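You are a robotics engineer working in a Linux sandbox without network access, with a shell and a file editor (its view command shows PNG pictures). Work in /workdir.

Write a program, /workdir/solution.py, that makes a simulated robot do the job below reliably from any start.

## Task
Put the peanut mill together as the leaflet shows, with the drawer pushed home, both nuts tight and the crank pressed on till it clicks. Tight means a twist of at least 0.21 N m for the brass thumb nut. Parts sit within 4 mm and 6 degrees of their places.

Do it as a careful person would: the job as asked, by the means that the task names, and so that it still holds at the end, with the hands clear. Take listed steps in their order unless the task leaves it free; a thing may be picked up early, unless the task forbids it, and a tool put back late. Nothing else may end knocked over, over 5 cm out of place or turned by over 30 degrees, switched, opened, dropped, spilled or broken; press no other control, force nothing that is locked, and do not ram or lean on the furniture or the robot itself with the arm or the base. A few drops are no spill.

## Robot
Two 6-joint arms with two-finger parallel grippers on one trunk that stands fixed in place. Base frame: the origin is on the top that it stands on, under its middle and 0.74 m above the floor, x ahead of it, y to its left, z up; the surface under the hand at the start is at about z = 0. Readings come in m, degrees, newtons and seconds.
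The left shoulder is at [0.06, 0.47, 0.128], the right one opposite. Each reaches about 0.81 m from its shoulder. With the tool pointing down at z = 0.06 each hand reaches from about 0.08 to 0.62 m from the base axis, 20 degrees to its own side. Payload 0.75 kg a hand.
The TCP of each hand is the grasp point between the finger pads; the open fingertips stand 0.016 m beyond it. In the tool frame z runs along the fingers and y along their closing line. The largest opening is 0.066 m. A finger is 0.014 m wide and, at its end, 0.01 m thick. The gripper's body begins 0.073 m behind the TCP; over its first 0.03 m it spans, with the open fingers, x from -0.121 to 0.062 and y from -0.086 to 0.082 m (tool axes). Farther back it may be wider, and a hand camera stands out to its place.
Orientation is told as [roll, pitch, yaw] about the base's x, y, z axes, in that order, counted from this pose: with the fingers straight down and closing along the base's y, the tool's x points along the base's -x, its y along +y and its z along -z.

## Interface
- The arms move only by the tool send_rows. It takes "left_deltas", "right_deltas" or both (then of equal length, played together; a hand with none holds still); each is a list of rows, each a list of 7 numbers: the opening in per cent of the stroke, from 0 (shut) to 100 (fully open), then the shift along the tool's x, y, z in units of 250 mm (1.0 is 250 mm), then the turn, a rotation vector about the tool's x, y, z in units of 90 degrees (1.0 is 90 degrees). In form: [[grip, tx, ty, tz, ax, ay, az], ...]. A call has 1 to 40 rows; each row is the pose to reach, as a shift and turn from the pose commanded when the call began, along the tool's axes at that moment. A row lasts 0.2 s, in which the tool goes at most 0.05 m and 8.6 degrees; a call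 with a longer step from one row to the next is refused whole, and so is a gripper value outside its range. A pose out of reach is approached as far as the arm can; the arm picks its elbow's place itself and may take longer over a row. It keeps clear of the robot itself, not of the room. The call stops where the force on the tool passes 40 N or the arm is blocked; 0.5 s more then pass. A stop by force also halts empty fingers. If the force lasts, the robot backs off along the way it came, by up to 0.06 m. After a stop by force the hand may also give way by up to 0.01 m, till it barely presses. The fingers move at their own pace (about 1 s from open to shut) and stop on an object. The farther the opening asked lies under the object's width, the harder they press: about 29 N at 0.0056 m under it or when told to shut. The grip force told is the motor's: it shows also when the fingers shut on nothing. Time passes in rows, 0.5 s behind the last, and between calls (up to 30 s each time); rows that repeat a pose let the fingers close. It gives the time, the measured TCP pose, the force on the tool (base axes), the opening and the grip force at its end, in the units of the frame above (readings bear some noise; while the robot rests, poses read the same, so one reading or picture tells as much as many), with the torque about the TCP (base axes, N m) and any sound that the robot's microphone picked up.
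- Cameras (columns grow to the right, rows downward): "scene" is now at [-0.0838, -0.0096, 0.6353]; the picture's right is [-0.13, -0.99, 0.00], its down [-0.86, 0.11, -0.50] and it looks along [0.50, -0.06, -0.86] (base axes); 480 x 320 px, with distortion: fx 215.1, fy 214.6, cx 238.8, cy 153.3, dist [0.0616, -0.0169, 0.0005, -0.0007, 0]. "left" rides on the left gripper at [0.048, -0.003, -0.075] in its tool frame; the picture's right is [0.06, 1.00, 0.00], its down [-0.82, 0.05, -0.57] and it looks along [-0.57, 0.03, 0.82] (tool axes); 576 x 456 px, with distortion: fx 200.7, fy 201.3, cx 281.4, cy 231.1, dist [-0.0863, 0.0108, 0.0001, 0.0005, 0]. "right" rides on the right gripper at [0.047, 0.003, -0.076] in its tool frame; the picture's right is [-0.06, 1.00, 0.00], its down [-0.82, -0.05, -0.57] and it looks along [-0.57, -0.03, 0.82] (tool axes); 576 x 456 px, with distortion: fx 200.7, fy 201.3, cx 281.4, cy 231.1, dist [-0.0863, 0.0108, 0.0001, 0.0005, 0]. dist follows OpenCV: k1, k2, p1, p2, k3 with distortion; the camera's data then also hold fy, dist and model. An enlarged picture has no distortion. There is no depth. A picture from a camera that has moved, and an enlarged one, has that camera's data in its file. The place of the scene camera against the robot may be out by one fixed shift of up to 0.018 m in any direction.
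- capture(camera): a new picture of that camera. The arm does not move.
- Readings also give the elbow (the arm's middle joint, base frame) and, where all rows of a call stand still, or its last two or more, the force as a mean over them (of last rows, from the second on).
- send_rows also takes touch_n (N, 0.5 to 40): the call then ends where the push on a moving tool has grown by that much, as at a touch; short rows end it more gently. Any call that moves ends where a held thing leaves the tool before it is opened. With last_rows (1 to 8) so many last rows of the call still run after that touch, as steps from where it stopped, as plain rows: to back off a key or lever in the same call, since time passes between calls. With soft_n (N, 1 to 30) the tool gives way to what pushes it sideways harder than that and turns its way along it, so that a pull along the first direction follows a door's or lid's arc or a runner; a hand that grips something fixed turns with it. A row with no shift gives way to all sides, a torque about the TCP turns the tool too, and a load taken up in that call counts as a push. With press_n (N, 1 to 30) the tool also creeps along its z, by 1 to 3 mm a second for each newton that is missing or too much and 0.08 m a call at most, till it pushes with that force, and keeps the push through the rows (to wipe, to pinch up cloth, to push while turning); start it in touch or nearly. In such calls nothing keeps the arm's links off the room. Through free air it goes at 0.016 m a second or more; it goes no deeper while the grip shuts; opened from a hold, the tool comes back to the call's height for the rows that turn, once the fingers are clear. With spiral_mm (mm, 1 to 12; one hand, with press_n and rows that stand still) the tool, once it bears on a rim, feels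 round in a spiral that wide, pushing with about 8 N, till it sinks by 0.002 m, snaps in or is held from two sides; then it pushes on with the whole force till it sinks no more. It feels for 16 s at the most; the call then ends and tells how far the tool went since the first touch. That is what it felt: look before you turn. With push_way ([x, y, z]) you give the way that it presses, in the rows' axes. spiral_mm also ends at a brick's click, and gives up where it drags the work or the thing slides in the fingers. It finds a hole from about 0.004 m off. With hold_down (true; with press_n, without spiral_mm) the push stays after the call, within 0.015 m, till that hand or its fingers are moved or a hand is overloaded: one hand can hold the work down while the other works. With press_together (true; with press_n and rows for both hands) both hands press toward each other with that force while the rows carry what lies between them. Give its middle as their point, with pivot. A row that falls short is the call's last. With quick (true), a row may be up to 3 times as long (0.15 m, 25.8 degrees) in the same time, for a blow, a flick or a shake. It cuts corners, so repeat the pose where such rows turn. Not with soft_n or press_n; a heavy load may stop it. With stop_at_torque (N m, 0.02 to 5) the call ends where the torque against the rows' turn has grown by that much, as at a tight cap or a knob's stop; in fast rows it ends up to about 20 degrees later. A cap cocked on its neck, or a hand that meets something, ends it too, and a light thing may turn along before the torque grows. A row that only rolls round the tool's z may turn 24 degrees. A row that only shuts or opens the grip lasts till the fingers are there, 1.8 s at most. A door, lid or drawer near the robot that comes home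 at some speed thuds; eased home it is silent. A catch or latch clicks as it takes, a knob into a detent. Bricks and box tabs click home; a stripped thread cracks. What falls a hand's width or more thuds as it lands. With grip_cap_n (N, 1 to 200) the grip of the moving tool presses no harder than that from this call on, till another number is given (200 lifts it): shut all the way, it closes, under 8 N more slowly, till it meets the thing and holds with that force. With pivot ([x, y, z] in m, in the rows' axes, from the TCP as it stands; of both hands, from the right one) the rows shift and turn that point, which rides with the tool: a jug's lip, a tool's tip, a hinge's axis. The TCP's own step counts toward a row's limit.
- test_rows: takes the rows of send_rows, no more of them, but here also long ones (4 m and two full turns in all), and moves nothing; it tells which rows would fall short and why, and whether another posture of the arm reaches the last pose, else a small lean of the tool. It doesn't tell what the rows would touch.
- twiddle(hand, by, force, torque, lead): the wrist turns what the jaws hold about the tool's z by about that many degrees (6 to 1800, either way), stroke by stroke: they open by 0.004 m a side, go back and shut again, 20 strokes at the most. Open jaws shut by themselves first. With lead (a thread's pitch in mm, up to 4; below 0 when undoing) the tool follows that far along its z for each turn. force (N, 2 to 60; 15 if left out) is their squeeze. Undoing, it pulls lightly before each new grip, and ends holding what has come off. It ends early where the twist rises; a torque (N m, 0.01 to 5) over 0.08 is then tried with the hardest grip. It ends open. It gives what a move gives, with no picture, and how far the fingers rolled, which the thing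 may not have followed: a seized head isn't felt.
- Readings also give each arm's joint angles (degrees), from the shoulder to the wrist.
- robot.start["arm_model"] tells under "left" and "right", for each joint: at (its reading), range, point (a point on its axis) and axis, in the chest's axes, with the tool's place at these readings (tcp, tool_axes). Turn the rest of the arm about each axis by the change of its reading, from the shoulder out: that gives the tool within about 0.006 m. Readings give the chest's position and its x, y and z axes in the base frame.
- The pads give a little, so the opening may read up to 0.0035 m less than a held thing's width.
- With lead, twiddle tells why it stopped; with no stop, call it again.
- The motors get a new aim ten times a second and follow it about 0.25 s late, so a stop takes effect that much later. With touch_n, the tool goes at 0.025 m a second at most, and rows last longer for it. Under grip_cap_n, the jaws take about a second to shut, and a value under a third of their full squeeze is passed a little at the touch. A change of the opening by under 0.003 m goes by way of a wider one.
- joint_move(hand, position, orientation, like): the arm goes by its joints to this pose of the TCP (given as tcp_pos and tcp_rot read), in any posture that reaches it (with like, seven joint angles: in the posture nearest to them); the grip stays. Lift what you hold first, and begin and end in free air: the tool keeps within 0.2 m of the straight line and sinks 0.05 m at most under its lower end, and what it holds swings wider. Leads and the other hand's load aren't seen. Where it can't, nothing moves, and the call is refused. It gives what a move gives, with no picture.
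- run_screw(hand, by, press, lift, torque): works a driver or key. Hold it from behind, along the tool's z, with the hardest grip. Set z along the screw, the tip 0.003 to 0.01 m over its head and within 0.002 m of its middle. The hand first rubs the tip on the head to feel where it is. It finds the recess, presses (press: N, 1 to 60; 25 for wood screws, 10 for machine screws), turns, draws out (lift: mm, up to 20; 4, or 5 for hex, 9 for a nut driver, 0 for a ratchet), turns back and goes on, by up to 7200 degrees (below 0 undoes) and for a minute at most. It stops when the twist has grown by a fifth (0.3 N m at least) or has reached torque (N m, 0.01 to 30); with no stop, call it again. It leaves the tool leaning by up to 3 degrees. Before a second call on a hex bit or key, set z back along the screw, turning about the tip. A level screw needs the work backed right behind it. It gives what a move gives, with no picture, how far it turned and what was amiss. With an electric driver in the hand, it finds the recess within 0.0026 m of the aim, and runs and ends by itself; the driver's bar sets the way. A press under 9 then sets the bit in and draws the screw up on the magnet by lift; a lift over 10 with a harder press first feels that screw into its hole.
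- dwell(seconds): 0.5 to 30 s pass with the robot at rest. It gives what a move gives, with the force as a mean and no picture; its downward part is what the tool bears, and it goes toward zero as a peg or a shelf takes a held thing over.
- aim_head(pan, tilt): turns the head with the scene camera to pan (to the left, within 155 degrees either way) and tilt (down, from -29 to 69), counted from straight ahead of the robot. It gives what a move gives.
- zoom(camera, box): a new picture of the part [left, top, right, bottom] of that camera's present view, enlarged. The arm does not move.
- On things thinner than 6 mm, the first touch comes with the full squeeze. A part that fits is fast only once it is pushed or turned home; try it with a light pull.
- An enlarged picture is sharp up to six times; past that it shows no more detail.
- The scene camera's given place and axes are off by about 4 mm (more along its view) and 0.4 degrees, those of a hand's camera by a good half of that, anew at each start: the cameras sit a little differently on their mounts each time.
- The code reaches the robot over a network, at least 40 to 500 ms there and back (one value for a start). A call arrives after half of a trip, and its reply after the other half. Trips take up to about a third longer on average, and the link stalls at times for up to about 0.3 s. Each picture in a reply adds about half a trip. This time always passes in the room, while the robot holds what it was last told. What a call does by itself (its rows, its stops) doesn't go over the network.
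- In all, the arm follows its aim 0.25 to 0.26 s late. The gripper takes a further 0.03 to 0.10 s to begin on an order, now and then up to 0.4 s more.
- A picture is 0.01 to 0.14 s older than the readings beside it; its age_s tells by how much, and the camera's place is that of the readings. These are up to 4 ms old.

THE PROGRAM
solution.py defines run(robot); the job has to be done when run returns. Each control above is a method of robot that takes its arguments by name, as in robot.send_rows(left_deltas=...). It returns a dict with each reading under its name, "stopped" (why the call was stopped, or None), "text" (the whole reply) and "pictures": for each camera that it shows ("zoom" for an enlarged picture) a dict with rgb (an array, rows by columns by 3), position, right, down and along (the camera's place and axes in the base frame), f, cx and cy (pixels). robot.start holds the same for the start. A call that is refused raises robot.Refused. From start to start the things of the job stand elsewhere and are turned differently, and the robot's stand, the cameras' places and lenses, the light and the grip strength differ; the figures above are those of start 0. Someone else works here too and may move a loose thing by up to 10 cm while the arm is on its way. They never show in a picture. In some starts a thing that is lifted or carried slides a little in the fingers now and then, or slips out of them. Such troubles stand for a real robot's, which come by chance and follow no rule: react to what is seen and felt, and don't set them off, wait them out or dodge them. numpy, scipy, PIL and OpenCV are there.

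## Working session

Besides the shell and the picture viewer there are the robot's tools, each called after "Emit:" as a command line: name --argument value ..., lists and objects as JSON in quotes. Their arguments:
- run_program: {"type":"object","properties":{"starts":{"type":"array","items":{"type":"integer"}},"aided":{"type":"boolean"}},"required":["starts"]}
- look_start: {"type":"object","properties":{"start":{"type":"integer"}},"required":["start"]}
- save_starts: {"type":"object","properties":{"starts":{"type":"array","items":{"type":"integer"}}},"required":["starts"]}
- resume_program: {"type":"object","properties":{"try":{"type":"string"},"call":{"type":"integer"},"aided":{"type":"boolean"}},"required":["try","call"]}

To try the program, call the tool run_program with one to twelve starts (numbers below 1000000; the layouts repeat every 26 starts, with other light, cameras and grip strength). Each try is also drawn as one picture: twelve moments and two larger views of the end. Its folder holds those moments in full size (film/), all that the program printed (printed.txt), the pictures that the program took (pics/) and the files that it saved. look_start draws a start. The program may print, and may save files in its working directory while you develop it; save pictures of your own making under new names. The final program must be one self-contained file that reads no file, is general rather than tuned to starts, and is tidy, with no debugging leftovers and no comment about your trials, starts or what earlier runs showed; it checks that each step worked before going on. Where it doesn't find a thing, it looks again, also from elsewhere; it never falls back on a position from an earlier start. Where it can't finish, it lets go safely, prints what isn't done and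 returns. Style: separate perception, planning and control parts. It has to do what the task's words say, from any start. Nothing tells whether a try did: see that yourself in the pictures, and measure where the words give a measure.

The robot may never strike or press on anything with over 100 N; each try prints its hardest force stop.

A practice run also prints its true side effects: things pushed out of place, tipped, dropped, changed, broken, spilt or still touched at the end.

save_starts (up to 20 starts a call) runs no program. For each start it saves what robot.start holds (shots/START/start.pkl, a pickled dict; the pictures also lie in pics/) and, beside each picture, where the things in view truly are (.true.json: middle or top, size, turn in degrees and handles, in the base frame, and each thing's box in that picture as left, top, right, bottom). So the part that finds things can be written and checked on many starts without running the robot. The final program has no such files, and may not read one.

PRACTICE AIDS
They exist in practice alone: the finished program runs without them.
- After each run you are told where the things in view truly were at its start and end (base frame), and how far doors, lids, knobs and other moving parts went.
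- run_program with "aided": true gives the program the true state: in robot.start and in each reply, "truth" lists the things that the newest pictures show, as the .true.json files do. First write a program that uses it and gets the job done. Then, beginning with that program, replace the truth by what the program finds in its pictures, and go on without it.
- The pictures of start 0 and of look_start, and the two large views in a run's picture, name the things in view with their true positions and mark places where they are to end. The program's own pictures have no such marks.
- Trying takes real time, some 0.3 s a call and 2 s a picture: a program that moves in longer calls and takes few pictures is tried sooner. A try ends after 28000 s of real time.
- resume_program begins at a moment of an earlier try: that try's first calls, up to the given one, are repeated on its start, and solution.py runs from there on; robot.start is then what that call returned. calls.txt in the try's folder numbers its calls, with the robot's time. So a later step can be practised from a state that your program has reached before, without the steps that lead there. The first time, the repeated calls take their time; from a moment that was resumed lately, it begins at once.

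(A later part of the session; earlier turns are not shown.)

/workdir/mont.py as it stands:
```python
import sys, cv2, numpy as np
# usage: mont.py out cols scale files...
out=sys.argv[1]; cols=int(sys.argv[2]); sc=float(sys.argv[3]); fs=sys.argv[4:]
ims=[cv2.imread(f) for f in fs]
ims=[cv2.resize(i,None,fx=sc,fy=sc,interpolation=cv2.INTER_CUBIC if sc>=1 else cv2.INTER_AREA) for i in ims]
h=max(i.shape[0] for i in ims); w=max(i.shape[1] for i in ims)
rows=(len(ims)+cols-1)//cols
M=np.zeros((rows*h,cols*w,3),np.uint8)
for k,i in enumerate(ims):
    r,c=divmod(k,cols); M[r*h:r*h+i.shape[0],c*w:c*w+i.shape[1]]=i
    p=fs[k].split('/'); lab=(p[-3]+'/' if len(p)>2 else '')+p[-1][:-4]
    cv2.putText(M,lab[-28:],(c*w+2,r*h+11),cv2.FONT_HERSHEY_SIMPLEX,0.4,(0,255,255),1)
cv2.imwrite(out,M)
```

View /workdir/start0/pics/000_scene.png

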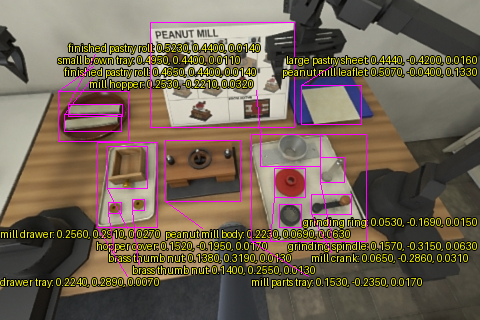

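```bash
cd /workdir; ls runs/002_start0/pics runs/003_start0/pics | head -60; cat runs/002_start0/calls.txt | head -30; sed 's/  */ /g' runs/012_start0/log.txt | cut -c1-170 | sed -n 1,60p
```

```text
runs/002_start0/pics:
000_left.json
000_left.png
000_right.json
000_right.png
000_scene.json
000_scene.png
001_zoom.json
001_zoom.png
002_zoom.json
002_zoom.png
003_zoom.json
003_zoom.png
004_zoom.json
004_zoom.png
005_zoom.json
005_zoom.png
006_zoom.json
006_zoom.png
007_zoom.json
007_zoom.png
008_zoom.json
008_zoom.png
009_zoom.json
009_zoom.png
010_zoom.json
010_zoom.png
012_zoom.json
012_zoom.png

runs/003_start0/pics:
000_left.json
000_left.png
000_right.json
000_right.png
000_scene.json
000_scene.png
004_right.json
004_right.png
009_right.json
009_right.png
010_scene.json
010_scene.png
011_zoom.json
011_zoom.png
015_right.json
015_right.png
020_right.json
020_right.png
025_right.json
025_right.png
026_scene.json
026_scene.png
1 0.3 s zoom
2 0.8 s zoom
3 1.4 s zoom
4 1.9 s zoom
5 2.5 s zoom
6 3.1 s zoom
7 3.6 s zoom
8 4.2 s zoom
9 4.8 s zoom
10 5.4 s zoom
11 5.9 s zoom
[49 152s] === checkpoint 49 calibrate ['right'] offsets [-0.5 0.3 -0.6 0.3 -0.3 -6.1] [0. 0. 0. 0. 0. 0.]
[50 157s] move r 380.4 to [219. 8. 190.] err [-0.8 -2.6 -4.6] [-1.4 -0.7 0.1] F [-2. -8. -2.] gap 66.0 dq [ 0.44 0.22 0.47 -1.11 0.42 0.24] [0.33 0.49 0.43 0.14 0.2 0.22]
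[51 157s] see right right OK 1.00/84 moved [ 0.5 1.6 -1.9] [ 0. 0. -0.] f308 0.6s
[51 157s] see right body OK 0.79/881 moved [-9.8 2.4 -1.6] [-0.2 1.6 0.7] f308 1.7s
[51 157s] === checkpoint 51 stack ['ring'] offsets [-0.7 0.1 -0.4 0.3 -0.4 -6.1] [-0.1 -0.4 0.5 -1.5 -0.7 0.4]
[51 157s] --- pick ['right', 'ring']
[52 167s] move r 282.0 to [ 36. -174. 73.] err [ 1.8 -2.3 -2.2] [-0.4 -0.1 -0.2] F [0. 1. 3.] gap 66.0 dq [-0.19 0.08 0.46 -0.01 -0.12 0.04] [0.34 0.49 0.42 0.14 0.2 0.22
[53 167s] see right ring OK 0.85/252 moved [1.4 0.9 0.3] [ 0. 0.1 -0.1] in mill [-181.7 -240. 4.1] [-0. 0. 0.2] f685 0.9s
[54 170s] move r 16.2 to [ 45. -173. 57.] err [ 0.1 0.8 -0.4] [ 0.5 -0.2 -0. ] F [-0. 1. 2.] gap 66.0 dq [ 0.13 -0.02 0.19 -0.48 -0.38 0.66] [0.39 0.49 0.42 0.14 0.1 0.22
[55 170s] see right ring OK 0.77/253 moved [ 0.1 -0. 0.1] [-0.1 0. -0.1] in mill [-181.7 -240. 4.2] [-0. 0. 0.1] f632 1.0s
[56 174s] move r 26.7 to [ 56. -173. 32.] err [0.5 1. 1. ] [-0. 0. -0.4] F [-0. 1. 4.] gap 66.0 dq [-0.21 0.08 -0.4 0.22 0.37 -0.05] [0.36 0.49 0.42 0.14 0.15 0.22]
[57 176s] move r 1.6 to [ 56. -173. 32.] err [ 0.1 0. -0.2] [-0. -0.1 -0.1] F [-1. 4. -1.] gap 66.0 dq [-0.01 0.09 -0.07 0. 0.09 0.11] [0.36 0.53 0.42 0.14 0.16 0.22]
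[58 178s] grip r 0 gap 55.7 force 29.0
[59 180s] move r 30.0 to [ 56. -173. 62.] err [-0.7 -1.2 -1.1] [ 0.1 0.2 -0.3] F [ 0. 0. -6.] gap 55.7 dq [ 0.08 -0.04 0.25 0.18 -0.19 0.37] [0.35 0.51 0.52 0.1 0.19 0.33
[60 190s] move r 309.7 to [239. 65. 130.] err [-0.2 -1.1 0. ] [ 0.2 -0.1 0.9] F [0. 1. 0.] gap 55.7 dq [-0.17 -0.36 0.65 0.53 -0.52 -1.27] [0.35 0.52 0.52 0.1 0.18 0.33]
[61 190s] see right body OK 0.78/345 moved [-0.1 -0.6 0.5] [-0. -0.2 0.1] f307 1.6s
[61 190s] see right ring OK 0.87/168 moved [ 0. -0.5 0.1] [-0.1 -0. 0. ] in mill [ 0.4 -0.1 102. ] [ 0. -0.1 72.3] f307 1.1s
[62 190s] see scene body OK 0.82/967 moved [ 0.2 0. -0.3] [ 0. -0. -0.] f1049 0.8s
[62 190s] see scene ring FAIL 0.55/9 0.55/9 moved [ 0. 0. -0.] [-0. -0. -0.] in mill [ 0.4 -0.1 102. ] [ 0. -0.1 72.3] f1049 0.7s
[63 198s] move r 15.8 to [239. 65. 114.] err [ 0.8 0.9 -0.6] [-0.1 0.1 -0.1] F [1. 1. 1.] gap 55.7 dq [-0.07 0.34 -0.48 0.07 0.29 0.02] [0.37 0.51 0.52 0.11 0.18 0.32]
[64 198s] see right body OK 0.75/359 moved [-0.2 -0.2 0.5] [ 0. -0. 0.] f307 0.7s
[64 198s] see right ring OK 0.74/159 moved [-0. -0. 0.] [-0. 0. -0.] in mill [ 1. 1.6 85.1] [-0.1 0.2 71.6] f307 0.3s
[65 198s] see scene body OK 0.82/937 moved [ 0.1 0. -0.1] [ 0. -0. -0.] f1049 0.7s
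[65 198s] see scene ring FAIL 0.44/9 0.54/11 moved [ 0. 0. -0.] [-0. -0. -0.] in mill [ 1. 1.6 85.1] [-0.1 0.2 71.6] f1049 0.6s
[66 204s] move r 2.3 to [239. 65. 114.] err [ 0.1 -0. -4.6] [-0.5 -0. -0.1] F [2. 3. 0.] gap 55.7 dq [ 0.08 0.5 -0.07 -0.32 0.06 0.33] [0.36 0.51 0.52 0.08 0.18 0.27]
[67 204s] see right body OK 0.74/355 moved [ 0. -0. -0.1] [ 0. -0. 0.] f307 0.5s
[67 204s] see right ring OK 0.63/158 0.64/158 moved [ 0. -0. 0.] [ 0. 0. -0.] in mill [ 0.1 0.4 81.9] [-0.5 0.4 71.5] f307 1.0s
[68 204s] see scene body OK 0.81/911 moved [ 0. 0. -0.1] [ 0. 0. -0.] f1050 0.6s
[68 204s] see scene ring FAIL 0.10/10 0.63/13 moved [ 0. 0. -0.] [ 0. -0. -0.] in mill [ 0.1 0.4 81.9] [-0.5 0.4 71.5] f1050 0.5s
[69 211s] move r T 4.8 to [239. 65. 105.] err [0.5 1.6 4.1] [ 0.2 -0.3 -0.1] F [0. 0. 5.] gap 55.7 dq [ 0.09 -0.05 -0.64 -0.31 0.39 0.32] [0.36 0.51 0.52 0.08 0.18 0.27]
[70 213s] press r 4 {} moved [ 0.1 0.1 -0. ] [0. 0.1 0. ] F [-0. -0. 4.] 2.3s ('ring', '[ 0.7 1.9 81.3] [ 0.1 -0.3 71.6]')
[71 230s] send_rows {'press_n': 8, 'push_way': [0.40929464819954997, -0.019950754802146607, 0.9121841142762956], 'spiral_mm': 4} stopped in row 5 (right hand): it sank an
[71 230s] press r 8 {'spiral_mm': 4} moved [-1.7 -3.4 -9.9] [ 1.2 -0.4 -0.3] F [-1. -2. -1.] 17.3s ('ring', '[-0.8 -1. 71.5] [ 0.9 -1.4 71.3]')
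[72 230s] see right body OK 0.82/374 moved [-0.1 -0.3 0.1] [-0. -0. 0.] f288 1.9s
[72 230s] see right ring OK 0.25/111 0.76/113 moved [-0.4 -1.3 2.9] [-0.4 -0. -0. ] in mill [-0.8 -1.6 74.5] [ 0.4 -1.2 71.3] f288 1.3s
[73 230s] see scene body OK 0.82/861 moved [ 0. 0. -0.] [0. 0. 0.] f1050 0.6s
[73 230s] see scene ring OK 0.61/19 0.77/21 moved [-0. 0.9 0.1] [-0.4 -0. -0. ] in mill [-0.8 -0.8 74.6] [ 0.1 -1. 71.3] f1050 0.7s
[73 230s] --- release ['right', 'ring']
[74 238s] grip r 66 gap 66.3 force 0.0
[75 240s] move r 45.0 to [232. 45. 139.] err [ 0.7 -0. 3.9] [ 0.4 -0.3 -0. ] F [2. 6. 0.] gap 66.3 dq [-0.02 -0.36 -0.07 -0.16 0.01 0.07] [0.36 0.46 0.52 0.09 0.19 0.27]
[75 240s] --- check_seated ['right', 'ring']
[76 240s] see right body OK 0.88/408 moved [ 0.2 0.1 -0.2] [-0. -0. -0.] f493 1.5s
[76 240s] see right ring OK 0.79/166 moved [-0.1 -1.2 0. ] [-0.2 0.4 0. ] in mill [-0.8 -1.9 74.6] [ 0.1 -0.5 71.3] f493 1.0s
[77 240s] capture {'camera': 'scene'} None taken
[77 240s] truth {'name': 'grinding ring', 'centre': [0.232, 0.068, 0.085], 'yaw': -10.0, 'tilt': 0, 'foot_top_z': [0.074, 0.096]}
[77 240s] === checkpoint 77 stack ['spindle'] offsets [-0.8 0.1 -0.4 0.3 -0.3 -6.2] [-0. -0.2 0.3 -1.4 -0.6 0.6]
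[77 240s] --- pick ['right', 'spindle']
[78 253s] move r 390.5 to [ 183. -341. 119.] err [-3. 2.9 -1.4] [ 1.9 0.3 -0.6] F [ 1. -0. 2.] gap 49.8 dq [-0.8 -0.34 1.18 1.93 -0.47 -1.45] [0.35 0.47 0.51 0.08 0.18 0.
[79 253s] see right spindle OK 0.82/135 moved [-3.4 2. 0.3] [0.1 0.2 0.1] in mill [ -77.2 -385.8 5.1] [-0. -0. 0.2] f420 1.0s
[80 257s] move r 19.9 to [ 174. -332. 100.] err [-1.5 1.8 0.4] [ 0.1 -0.2 0.9] F [ 1. -1. 2.] gap 49.8 dq [ 0.83 -0.05 -0.08 0.01 -0.02 -0.09] [0.14 0.47 0.51 0.09 0.18 0
[81 257s] see right spindle OK 0.83/135 moved [-0.2 0.2 0. ] [-0. -0.1 0.2] in mill [ -77.3 -385.7 5.2] [-0. -0. 0.4] f365 0.3s
[82 261s] move r 32.5 to [ 162. -320. 72.] err [1. 1.8 1.4] [ 0.2 -0.1 0.6] F [ 1. -0. 3.] gap 49.8 dq [ 0.34 0.25 -0.5 0.05 0.22 -0.23] [0.14 0.46 0.51 0.08 0.18 0.26]
[83 263s] move r 2.5 to [ 162. -320. 72.] err [0.5 1.4 1.5] [ 0.3 -0.4 0.4] F [ 2. 0. -0.] gap 49.8 dq [ 0.36 -0.21 -0.24 0.03 0.02 -0.12] [0.22 0.37 0.51 0.08 0.18 0.29]
[84 264s] move r 2.1 to [ 162. -320. 72.] err [-0.7 0. -0.9] [-0.1 0.2 -0. ] F [ 0. -0. 2.] gap 49.8 dq [ 0.09 0.16 0.13 0.06 -0.11 0.05] [0.24 0.34 0.51 0.08 0.18 0.28]
[85 266s] grip r 0 gap 17.2 force 28.7
[86 268s] move r 30.0 to [ 161. -320. 101.] err [-0.1 -1.1 0.6] [-0. -0.1 0.1] F [-1. 0. -5.] gap 17.2 dq [-0.23 -0.23 0.01 -0.15 0.24 -0.13] [0.22 0.31 0.51 0.07 0.11 0.
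[87 277s] move r 409.4 to [238. 65. 213.] err [ 1.3 -0.1 3.7] [ 0. -0.9 -1. ] F [-3. -8. -5.] gap 17.2 dq [ 0.36 -0.14 -0.4 -1.6 0.23 1.58] [0.22 0.31 0.51 0.06 0.11 0.28
[88 277s] see right body OK 0.86/308 moved [ 0. -0.2 -1. ] [-0.1 0. -0. ] f202 0.6s
[88 277s] see right spindle OK 0.65/102 0.83/102 moved [-0.3 1.7 -3.5] [-0.1 0.5 -0. ] in mill [ 2.2 2.1 148.3] [ 0.1 -0.5 -63.6] f202 1.8s
[89 277s] see scene body OK 0.87/1152 moved [ 0. 0. -0.1] [ 0. 0. -0.] f752 0.9s
```

```bash
cd /workdir; python3 mont.py /tmp/m.png 3 1.2 runs/002_start0/pics/00[1-9]_zoom.png
```

```text
(no output)
```

View /tmp/m.png

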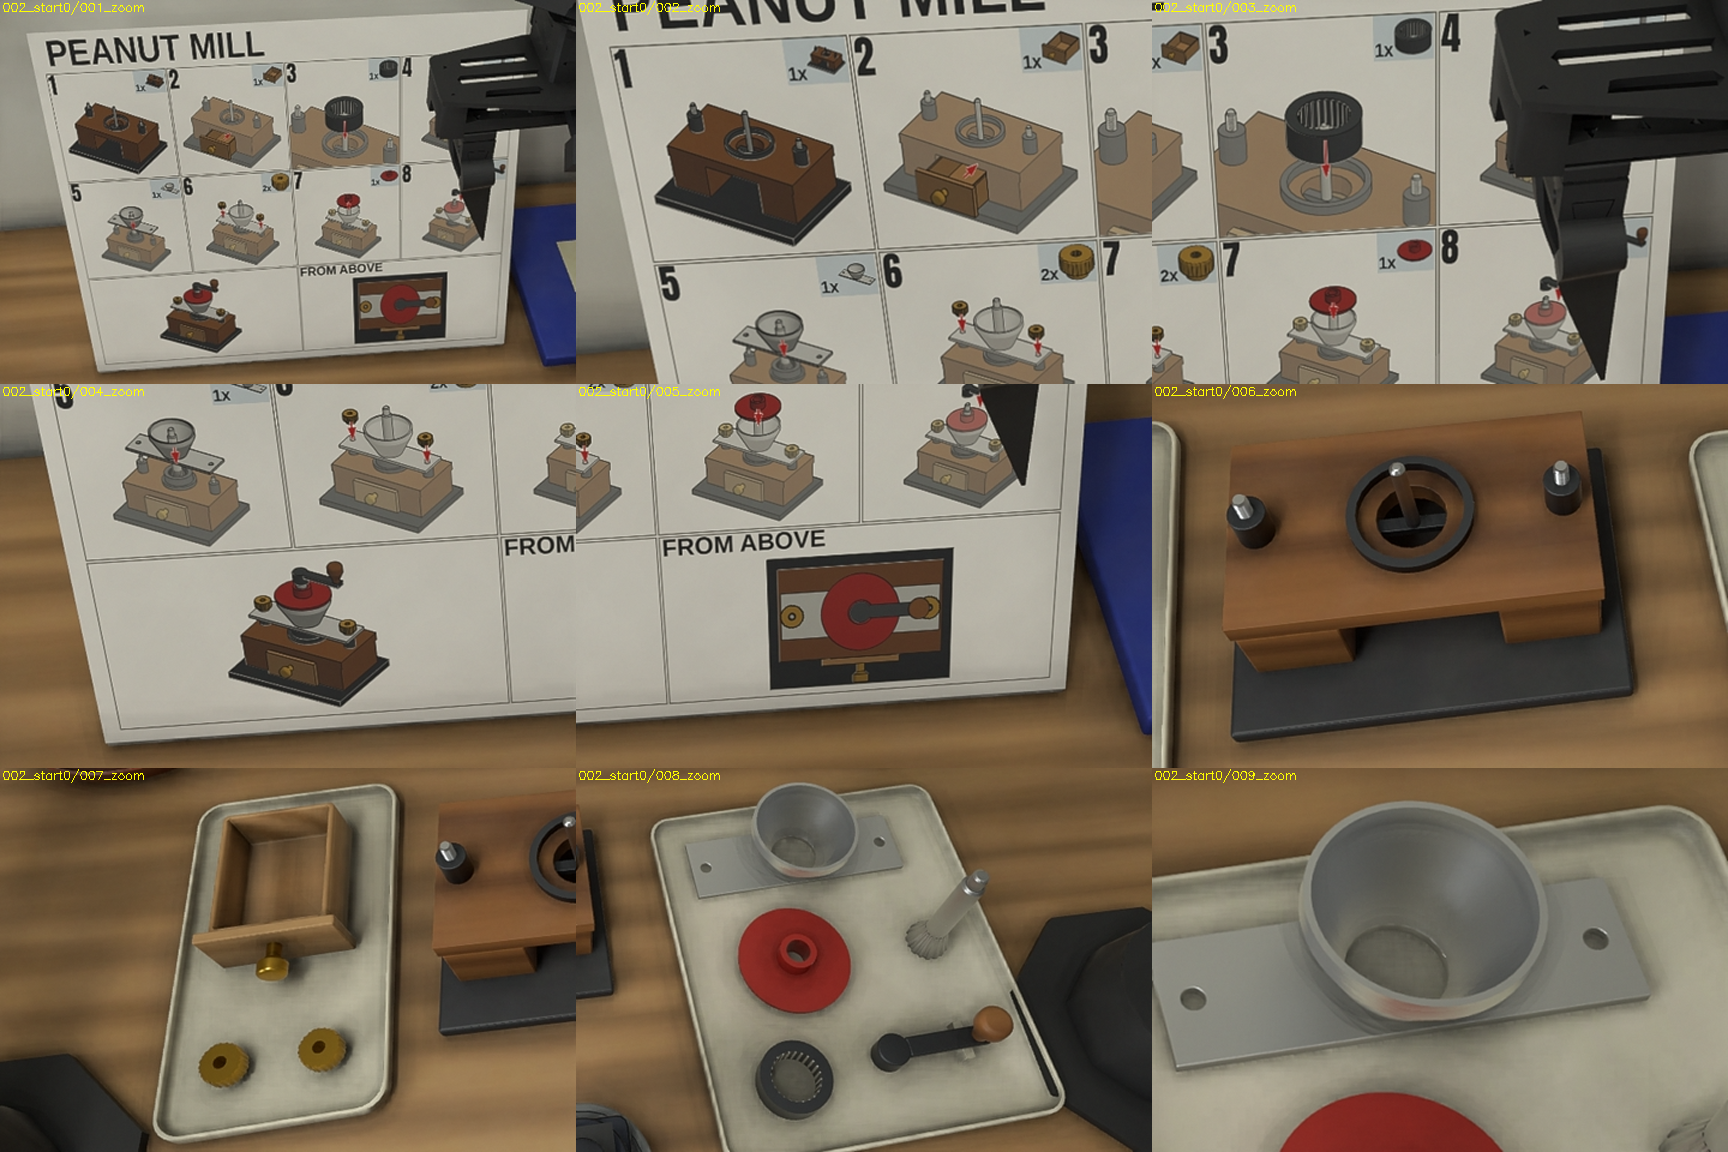

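```bash
cd /workdir; sed 's/  */ /g' runs/012_start0/log.txt | sed 's/ dq .*//' | grep -v "see scene" | cut -c1-190 | sed -n 58,150p; python3 mont.py /tmp/m.png 3 0.75 runs/012_start0/v064.jpg runs/012_start0/v094.jpg runs/012_start0/v081.jpg runs/012_start0/v118.jpg runs/012_start0/v144.jpg runs/012_start0/v156.jpg
```

```text
[96 296s] move r T 3.9 to [238. 64. 191.] err [ 0.6 -0.5 -3.4] [-0.2 0.4 -0.4] F [0. 3. 1.] gap 17.2
[97 301s] press r 4 {} moved [ -0.6 -0.3 -25.9] [ 0.3 -0.1 0. ] F [-2. -2. 2.] 4.9s ('spindle', '[-0.4 -0.8 92.7] [ -0.1 0.4 -63.2]')
[98 320s] send_rows {'press_n': 8, 'push_way': [0.48548015639244274, -0.029830945581367632, 0.8737385950242161], 'spiral_mm': 4} None the right tool went since the first touch: [-0.0011, -0.
[98 320s] press r 8 {'spiral_mm': 4} moved [ -1.2 -0.5 -15. ] [ 2.6 -1.6 -0.6] F [4. 6. 8.] 18.5s ('spindle', '[ 0.4 1.8 77.9] [ 3.1 0.4 -63.8]')
[99 320s] see right body OK 0.89/324 moved [ 0.1 -0.1 0.8] [ 0. -0. 0.] f209 0.7s
[99 320s] see right spindle OK 0.84/82 moved [-0. -0. 0.] [-0.1 0. -0. ] in mill [ 0.4 2.3 77.4] [ 3. 0.3 -63.8] f209 0.2s
[101 325s] press r 4 {} moved [-0.1 -0.5 -0.3] [ 0. -0. 0.] F [3. 7. 2.] 5.4s ('spindle', '[ 0.3 1.8 77.1] [ 2.8 0.3 -63.8]')
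[102 342s] send_rows {'press_n': 8, 'push_way': [0.5306460566088196, -0.015824909786357, 0.8474457710294879], 'spiral_mm': 4} None the right tool went since the first touch: [0.0005, 0.0014,
[102 342s] press r 8 {'spiral_mm': 4} moved [ 0.2 1.2 -0. ] [-1.3 0.4 -1.2] F [ -2. -18. 12.] 17.5s ('spindle', '[ 0.2 1.4 76.9] [ 1.4 -0.2 -65. ]')
[103 342s] see right body OK 0.88/324 moved [-0.3 -0.3 -0.2] [-0. 0. 0.] f209 0.6s
[103 342s] see right spindle OK 0.90/83 moved [-0. -0. 0.] [-0. 0. 0.] in mill [ 0.7 2. 77.2] [ 1.5 -0.2 -65. ] f209 0.3s
[105 348s] press r 4 {} moved [ 0.1 0. -0.1] [-0.6 0.2 -0.1] F [ 1. -13. 4.] 5.6s ('spindle', '[ 0.5 1.4 77. ] [ 0.8 -0.4 -65.1]')
[106 365s] send_rows {'press_n': 8, 'push_way': [0.5007541405209834, -0.012557396251469795, 0.8654984705650697], 'spiral_mm': 4} None the right tool went since the first touch: [-0.0009, -0.
[106 365s] press r 8 {'spiral_mm': 4} moved [-0.8 -1. -0.2] [ 1.4 -0.5 -1.3] F [ 4. 1. 10.] 17.3s ('spindle', '[ 0.4 2. 77. ] [ 2.4 -0. -66.4]')
[107 365s] see right body OK 0.89/315 moved [0. 0. 0.2] [ 0. -0. -0.] f209 0.7s
[107 365s] see right spindle OK 0.86/83 moved [-0. -0. 0.] [-0. 0. 0.] in mill [ 0.4 2.5 77.1] [ 2.3 -0.1 -66.3] f209 0.3s
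[108 365s] --- release ['right', 'spindle']
[109 371s] grip r 34 gap 34.5 force 0.1
[110 374s] move r 55.0 to [225. 36. 192.] err [-16.2 1.7 -14.2] [-1.8 1.3 1.3] F [2. 6. 0.] gap 34.5
[110 374s] --- check_seated ['right', 'spindle']
[111 374s] see right body OK 0.89/408 moved [ 0.5 0.3 -0.1] [ 0. -0. -0.] f339 0.6s
[111 374s] see right spindle OK 0.72/94 moved [0.1 0. 0.3] [-0.2 -0. -0. ] in mill [ 0.6 2.6 77.4] [ 2.2 -0.2 -66.3] f339 0.6s
[112 374s] capture {'camera': 'scene'} None taken
[112 374s] truth {'name': 'grinding spindle', 'centre': [0.232, 0.069, 0.135], 'yaw': 176.0, 'tilt': 0, 'foot_top_z': [0.076, 0.194]}
[112 374s] === checkpoint 112 stack ['hopper'] offsets [-0.8 -0. -0.2 0.3 -0.3 -6.2] [ 0.1 -0.1 0.1 -1.5 -0.6 0.7]
[112 374s] --- pick ['right', 'hopper']
[113 384s] move r 330.0 to [ 224. -283. 101.] err [ 0.3 -0.4 4.6] [ 0.4 -1.1 0.6] F [2. 4. 0.] gap 28.4
[114 384s] see right hopper OK 0.78/351 moved [-1.8 0.7 -0.6] [-0. 0.1 0.2] in mill [ 19.4 -291.4 4.8] [-0. -0.1 2.7] f388 1.4s
[115 389s] move r 24.7 to [ 228. -274. 83.] err [ 0.2 -1.3 -3.7] [-0.4 0.4 0.3] F [ 0. -0. 1.] gap 28.4
[116 390s] move r 3.9 to [ 228. -274. 83.] err [2.1 2.6 2.6] [ 0.3 0.1 -0.2] F [ 0. -1. -3.] gap 28.4
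[117 392s] move r 4.2 to [ 228. -274. 83.] err [0. 0.8 0.8] [ 0.2 0.1 -0.2] F [3. 3. 0.] gap 28.4
[118 392s] see right hopper OK 0.86/330 moved [-0.3 -0. -0.2] [-0. -0. 0.] in mill [ 19.4 -291.4 4.8] [-0. -0.1 2.7] f325 0.4s
[119 396s] move r 30.6 to [ 234. -263. 56.] err [-0.8 0.3 0. ] [ 0.2 0.2 -0. ] F [-1. -0. 3.] gap 28.4
[120 397s] grip r 0 gap 6.0 force 29.3
[121 399s] move r 30.0 to [ 233. -262. 86.] err [-2.5 -1.1 -2.8] [-0.6 0.2 0.4] F [ 1. -1. -6.] gap 4.7
[122 409s] move r 345.9 to [214. 31. 266.] err [-0.2 0.8 -4.8] [-0.1 -0. -0.4] F [-1. -8. -5.] gap 4.7
[123 409s] see right body OK 0.80/237 moved [-0.2 0.1 -0.4] [-0. 0. -0.] f279 0.7s
[123 409s] see right hopper OK 0.29/284 0.72/261 moved [4.7 6.2 8.6] [ 6.8 -8.4 2.8] in mill [ 4.5 7.1 218.6] [ 6.6 -8.5 2.4] f279 2.8s
[125 421s] move r 13.1 to [215. 30. 249.] err [2.4 0.8 2.2] [ 0.1 0.2 -0.5] F [2. 4. 1.] gap 4.7
[126 421s] see right body OK 0.66/186 0.69/165 moved [-1.1 -0.5 -1.4] [-0.2 0.1 0.1] f268 2.4s
[126 421s] see right hopper OK 0.58/260 0.81/261 moved [ 1.4 -1.8 -1.1] [-0.7 -0.3 -0.4] in mill [ 3.9 -0.8 200.4] [-0.6 -0.2 -0.8] f268 2.7s
[128 432s] move r 5.1 to [214. 33. 249.] err [-0.2 0.2 -1.6] [-0.2 0. 0.3] F [1. 6. 2.] gap 4.7
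[129 432s] see right body OK 0.91/119 moved [ 0.3 0. -0.2] [-0. -0. 0.] f269 0.5s
[129 432s] see right hopper OK 0.69/261 moved [ 0.4 -0. -0. ] [-0.4 0.3 -0.4] in mill [ -0.8 0.8 196.4] [-0.8 0.2 -0. ] f269 1.0s
[131 438s] move r T 8.1 to [214. 32. 240.] err [ 0.4 0.9 -8.1] [-0.7 0.1 0.1] F [4. 9. 2.] gap 4.7
[132 443s] move r 65.4 to [214. 32. 167.] err [ 0.8 0.5 -2.6] [-0.2 -0.1 -0. ] F [1. 5. 4.] gap 4.7
[133 443s] see right body OK 0.88/219 moved [-0.1 -0.2 0.3] [-0. -0. -0.] f270 0.8s
[133 443s] see right hopper OK 0.49/253 0.75/253 moved [ 1.2 0.7 -0.3] [ 0.5 -1.1 -1.3] in mill [ 2. 1.5 112.3] [ 0.2 -1.2 -1.3] f270 1.6s
[135 451s] move r 4.5 to [215. 31. 167.] err [-1.1 -0.6 -1.8] [0.1 0.1 0.2] F [-1. 1. 1.] gap 4.7
[136 451s] see right body OK 0.73/229 moved [-0.2 0.3 0.1] [0. 0. 0.] f268 0.6s
[136 451s] see right hopper OK 0.56/252 0.78/251 moved [ 1.6 -1.5 -0.8] [-0.7 -0.2 -0.3] in mill [ 0.3 -1.6 112.5] [-0.7 -0.2 -0.1] f268 2.9s
[138 461s] move r 4.4 to [217. 31. 169.] err [ 1. 0.8 -4.9] [-0.3 0. -0.2] F [2. 6. 2.] gap 4.7
[139 461s] see right body OK 0.88/220 moved [-0.1 0.1 -0.1] [-0. 0. 0.] f270 0.5s
[139 461s] see right hopper OK 0.29/256 0.76/254 moved [3.4 0.1 1.7] [ 0.5 -0.8 -0.3] in mill [ 4.2 1.3 112.2] [ 0.2 -0.8 -0.5] f270 2.0s
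[141 471s] move r T 6.3 to [216. 31. 158.] err [-0.1 0.3 7.7] [0.5 0.1 0.1] F [-1. 1. 11.] gap 4.2
[142 474s] press r 4 {} moved [-0.2 -0.4 -0. ] [-0.1 0.1 0. ] F [-0. -1. 4.] 3.1s ('hopper', '[ -0.5 0.3 114.4] [0.4 0.2 0.1]')
[143 491s] send_rows {'press_n': 8, 'push_way': [0.07850891438648025, 0.22772932647872318, 0.9705543283213995], 'spiral_mm': 4} None the right tool went since the first touch: [-0.0022, -0.0
[143 491s] press r 8 {'spiral_mm': 4} moved [-2.2 -0.5 -1.7] [ 0.6 -0.2 0.2] F [-5. -8. 8.] 17.5s ('hopper', '[ -2.7 0.5 113.1] [1. 0. 0.3]')
[144 491s] see right body OK 0.78/239 moved [-0. -0.1 0.1] [-0. 0. -0.] f267 0.8s
[144 491s] see right hopper OK 0.25/248 0.71/275 moved [ 6.3 -1.4 -0.7] [-0.8 -4.9 -1.5] in mill [ 3.3 -0. 112.8] [ 0.2 -5. -1.1] f267 2.7s
[146 501s] press r 4 {} moved [ 1. 0.1 -0.3] [-0.4 0.2 -0. ] F [-3. -6. 6.] 9.9s ('hopper', '[ 2.6 1.3 112.8] [ 0.2 -4.3 -0.9]')
[147 518s] send_rows {'press_n': 8, 'push_way': [0.08026072099554572, 0.2293888246339583, 0.9700200945332661], 'spiral_mm': 4} stopped in row 5 (right hand): it sank and bears again, or is h
[147 518s] press r 8 {'spiral_mm': 4} moved [ -3.8 -4.1 -10. ] [ 0.3 -0.1 -0.3] F [ 0. -0. 1.] 17.4s ('hopper', '[ -0.8 -2.8 103. ] [ 0.5 -4.5 -1.2]')
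[148 518s] see right body OK 0.85/210 moved [-0.3 0.1 0. ] [-0. 0. -0.] f273 0.8s
[148 518s] see right hopper OK 0.51/262 0.86/260 moved [2.7 1.6 2.9] [ 4.3 -2.1 -0.4] in mill [ 1.3 -0.6 106.1] [ 4.8 -6.5 -1.8] f273 3.3s
[150 529s] press r 4 {} moved [ 0.7 -0.7 -0.1] [ 0.3 0. -0. ] F [-0. -1. 4.] 10.3s ('hopper', '[ 1.8 0.6 106. ] [ 5.4 -6.5 -0.7]')
[151 546s] send_rows {'press_n': 8, 'push_way': [0.08352053291768974, 0.23782287193274057, 0.9677110117007082], 'spiral_mm': 4} None the right tool went since the first touch: [-0.0014, -0.0
[151 546s] press r 8 {'spiral_mm': 4} moved [-1.5 -0.5 -3.2] [ 1.4 -1.2 1.4] F [-2. -5. 10.] 17.6s ('hopper', '[ 0.3 2. 104.4] [ 6.9 -7.7 0.7]')
[152 546s] see right body OK 0.74/224 moved [-0.2 0. 0. ] [ 0. 0. -0.] f271 0.8s
[152 546s] see right hopper OK 0.47/223 0.72/274 moved [-0.7 -4.9 -3.9] [-5.4 1.6 -1.2] in mill [ -0.9 -2.1 100.7] [ 1.4 -6.2 -0.2] f271 2.9s
[153 546s] --- release ['right', 'hopper']
[154 556s] grip r 20 gap 20.9 force 0.1
[155 559s] move r 50.0 to [203. 13. 199.] err [-3.5 2.7 -9.9] [-1.3 0.5 0.2] F [ 1. 4. -1.] gap 20.9
[155 559s] --- check_seated ['right', 'hopper']
[156 559s] see right body OK 0.78/383 moved [ 0.3 0.1 -0.3] [-0. -0. -0.] f300 0.6s
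[156 559s] see right hopper OK 0.57/289 0.89/262 moved [-0.4 -1.4 -2.4] [-1.7 5.9 -0.9] in mill [-1.3 -1.8 98.1] [ 0.2 -0.5 -0.1] f300 2.6s
[157 559s] capture {'camera': 'scene'} None taken
[157 559s] truth {'name': 'mill hopper', 'centre': [0.232, 0.068, 0.124], 'yaw': -90.0, 'tilt': 0, 'foot_top_z': [0.096, 0.151]}
[157 559s] truth {'name': 'hopper cover', 'centre': [0.152, -0.195, 0.017], 'yaw': -88.0, 'tilt': 0, 'foot_top_z': [0.004, 0.03]}
[157 559s] === checkpoint 157 end offsets [-0.8 -0.1 -0.1 0.3 -0.3 -6.3] [ 0.1 -0.1 0. -1.5 -0.5 0.7]
[157 559s] real time 781
```

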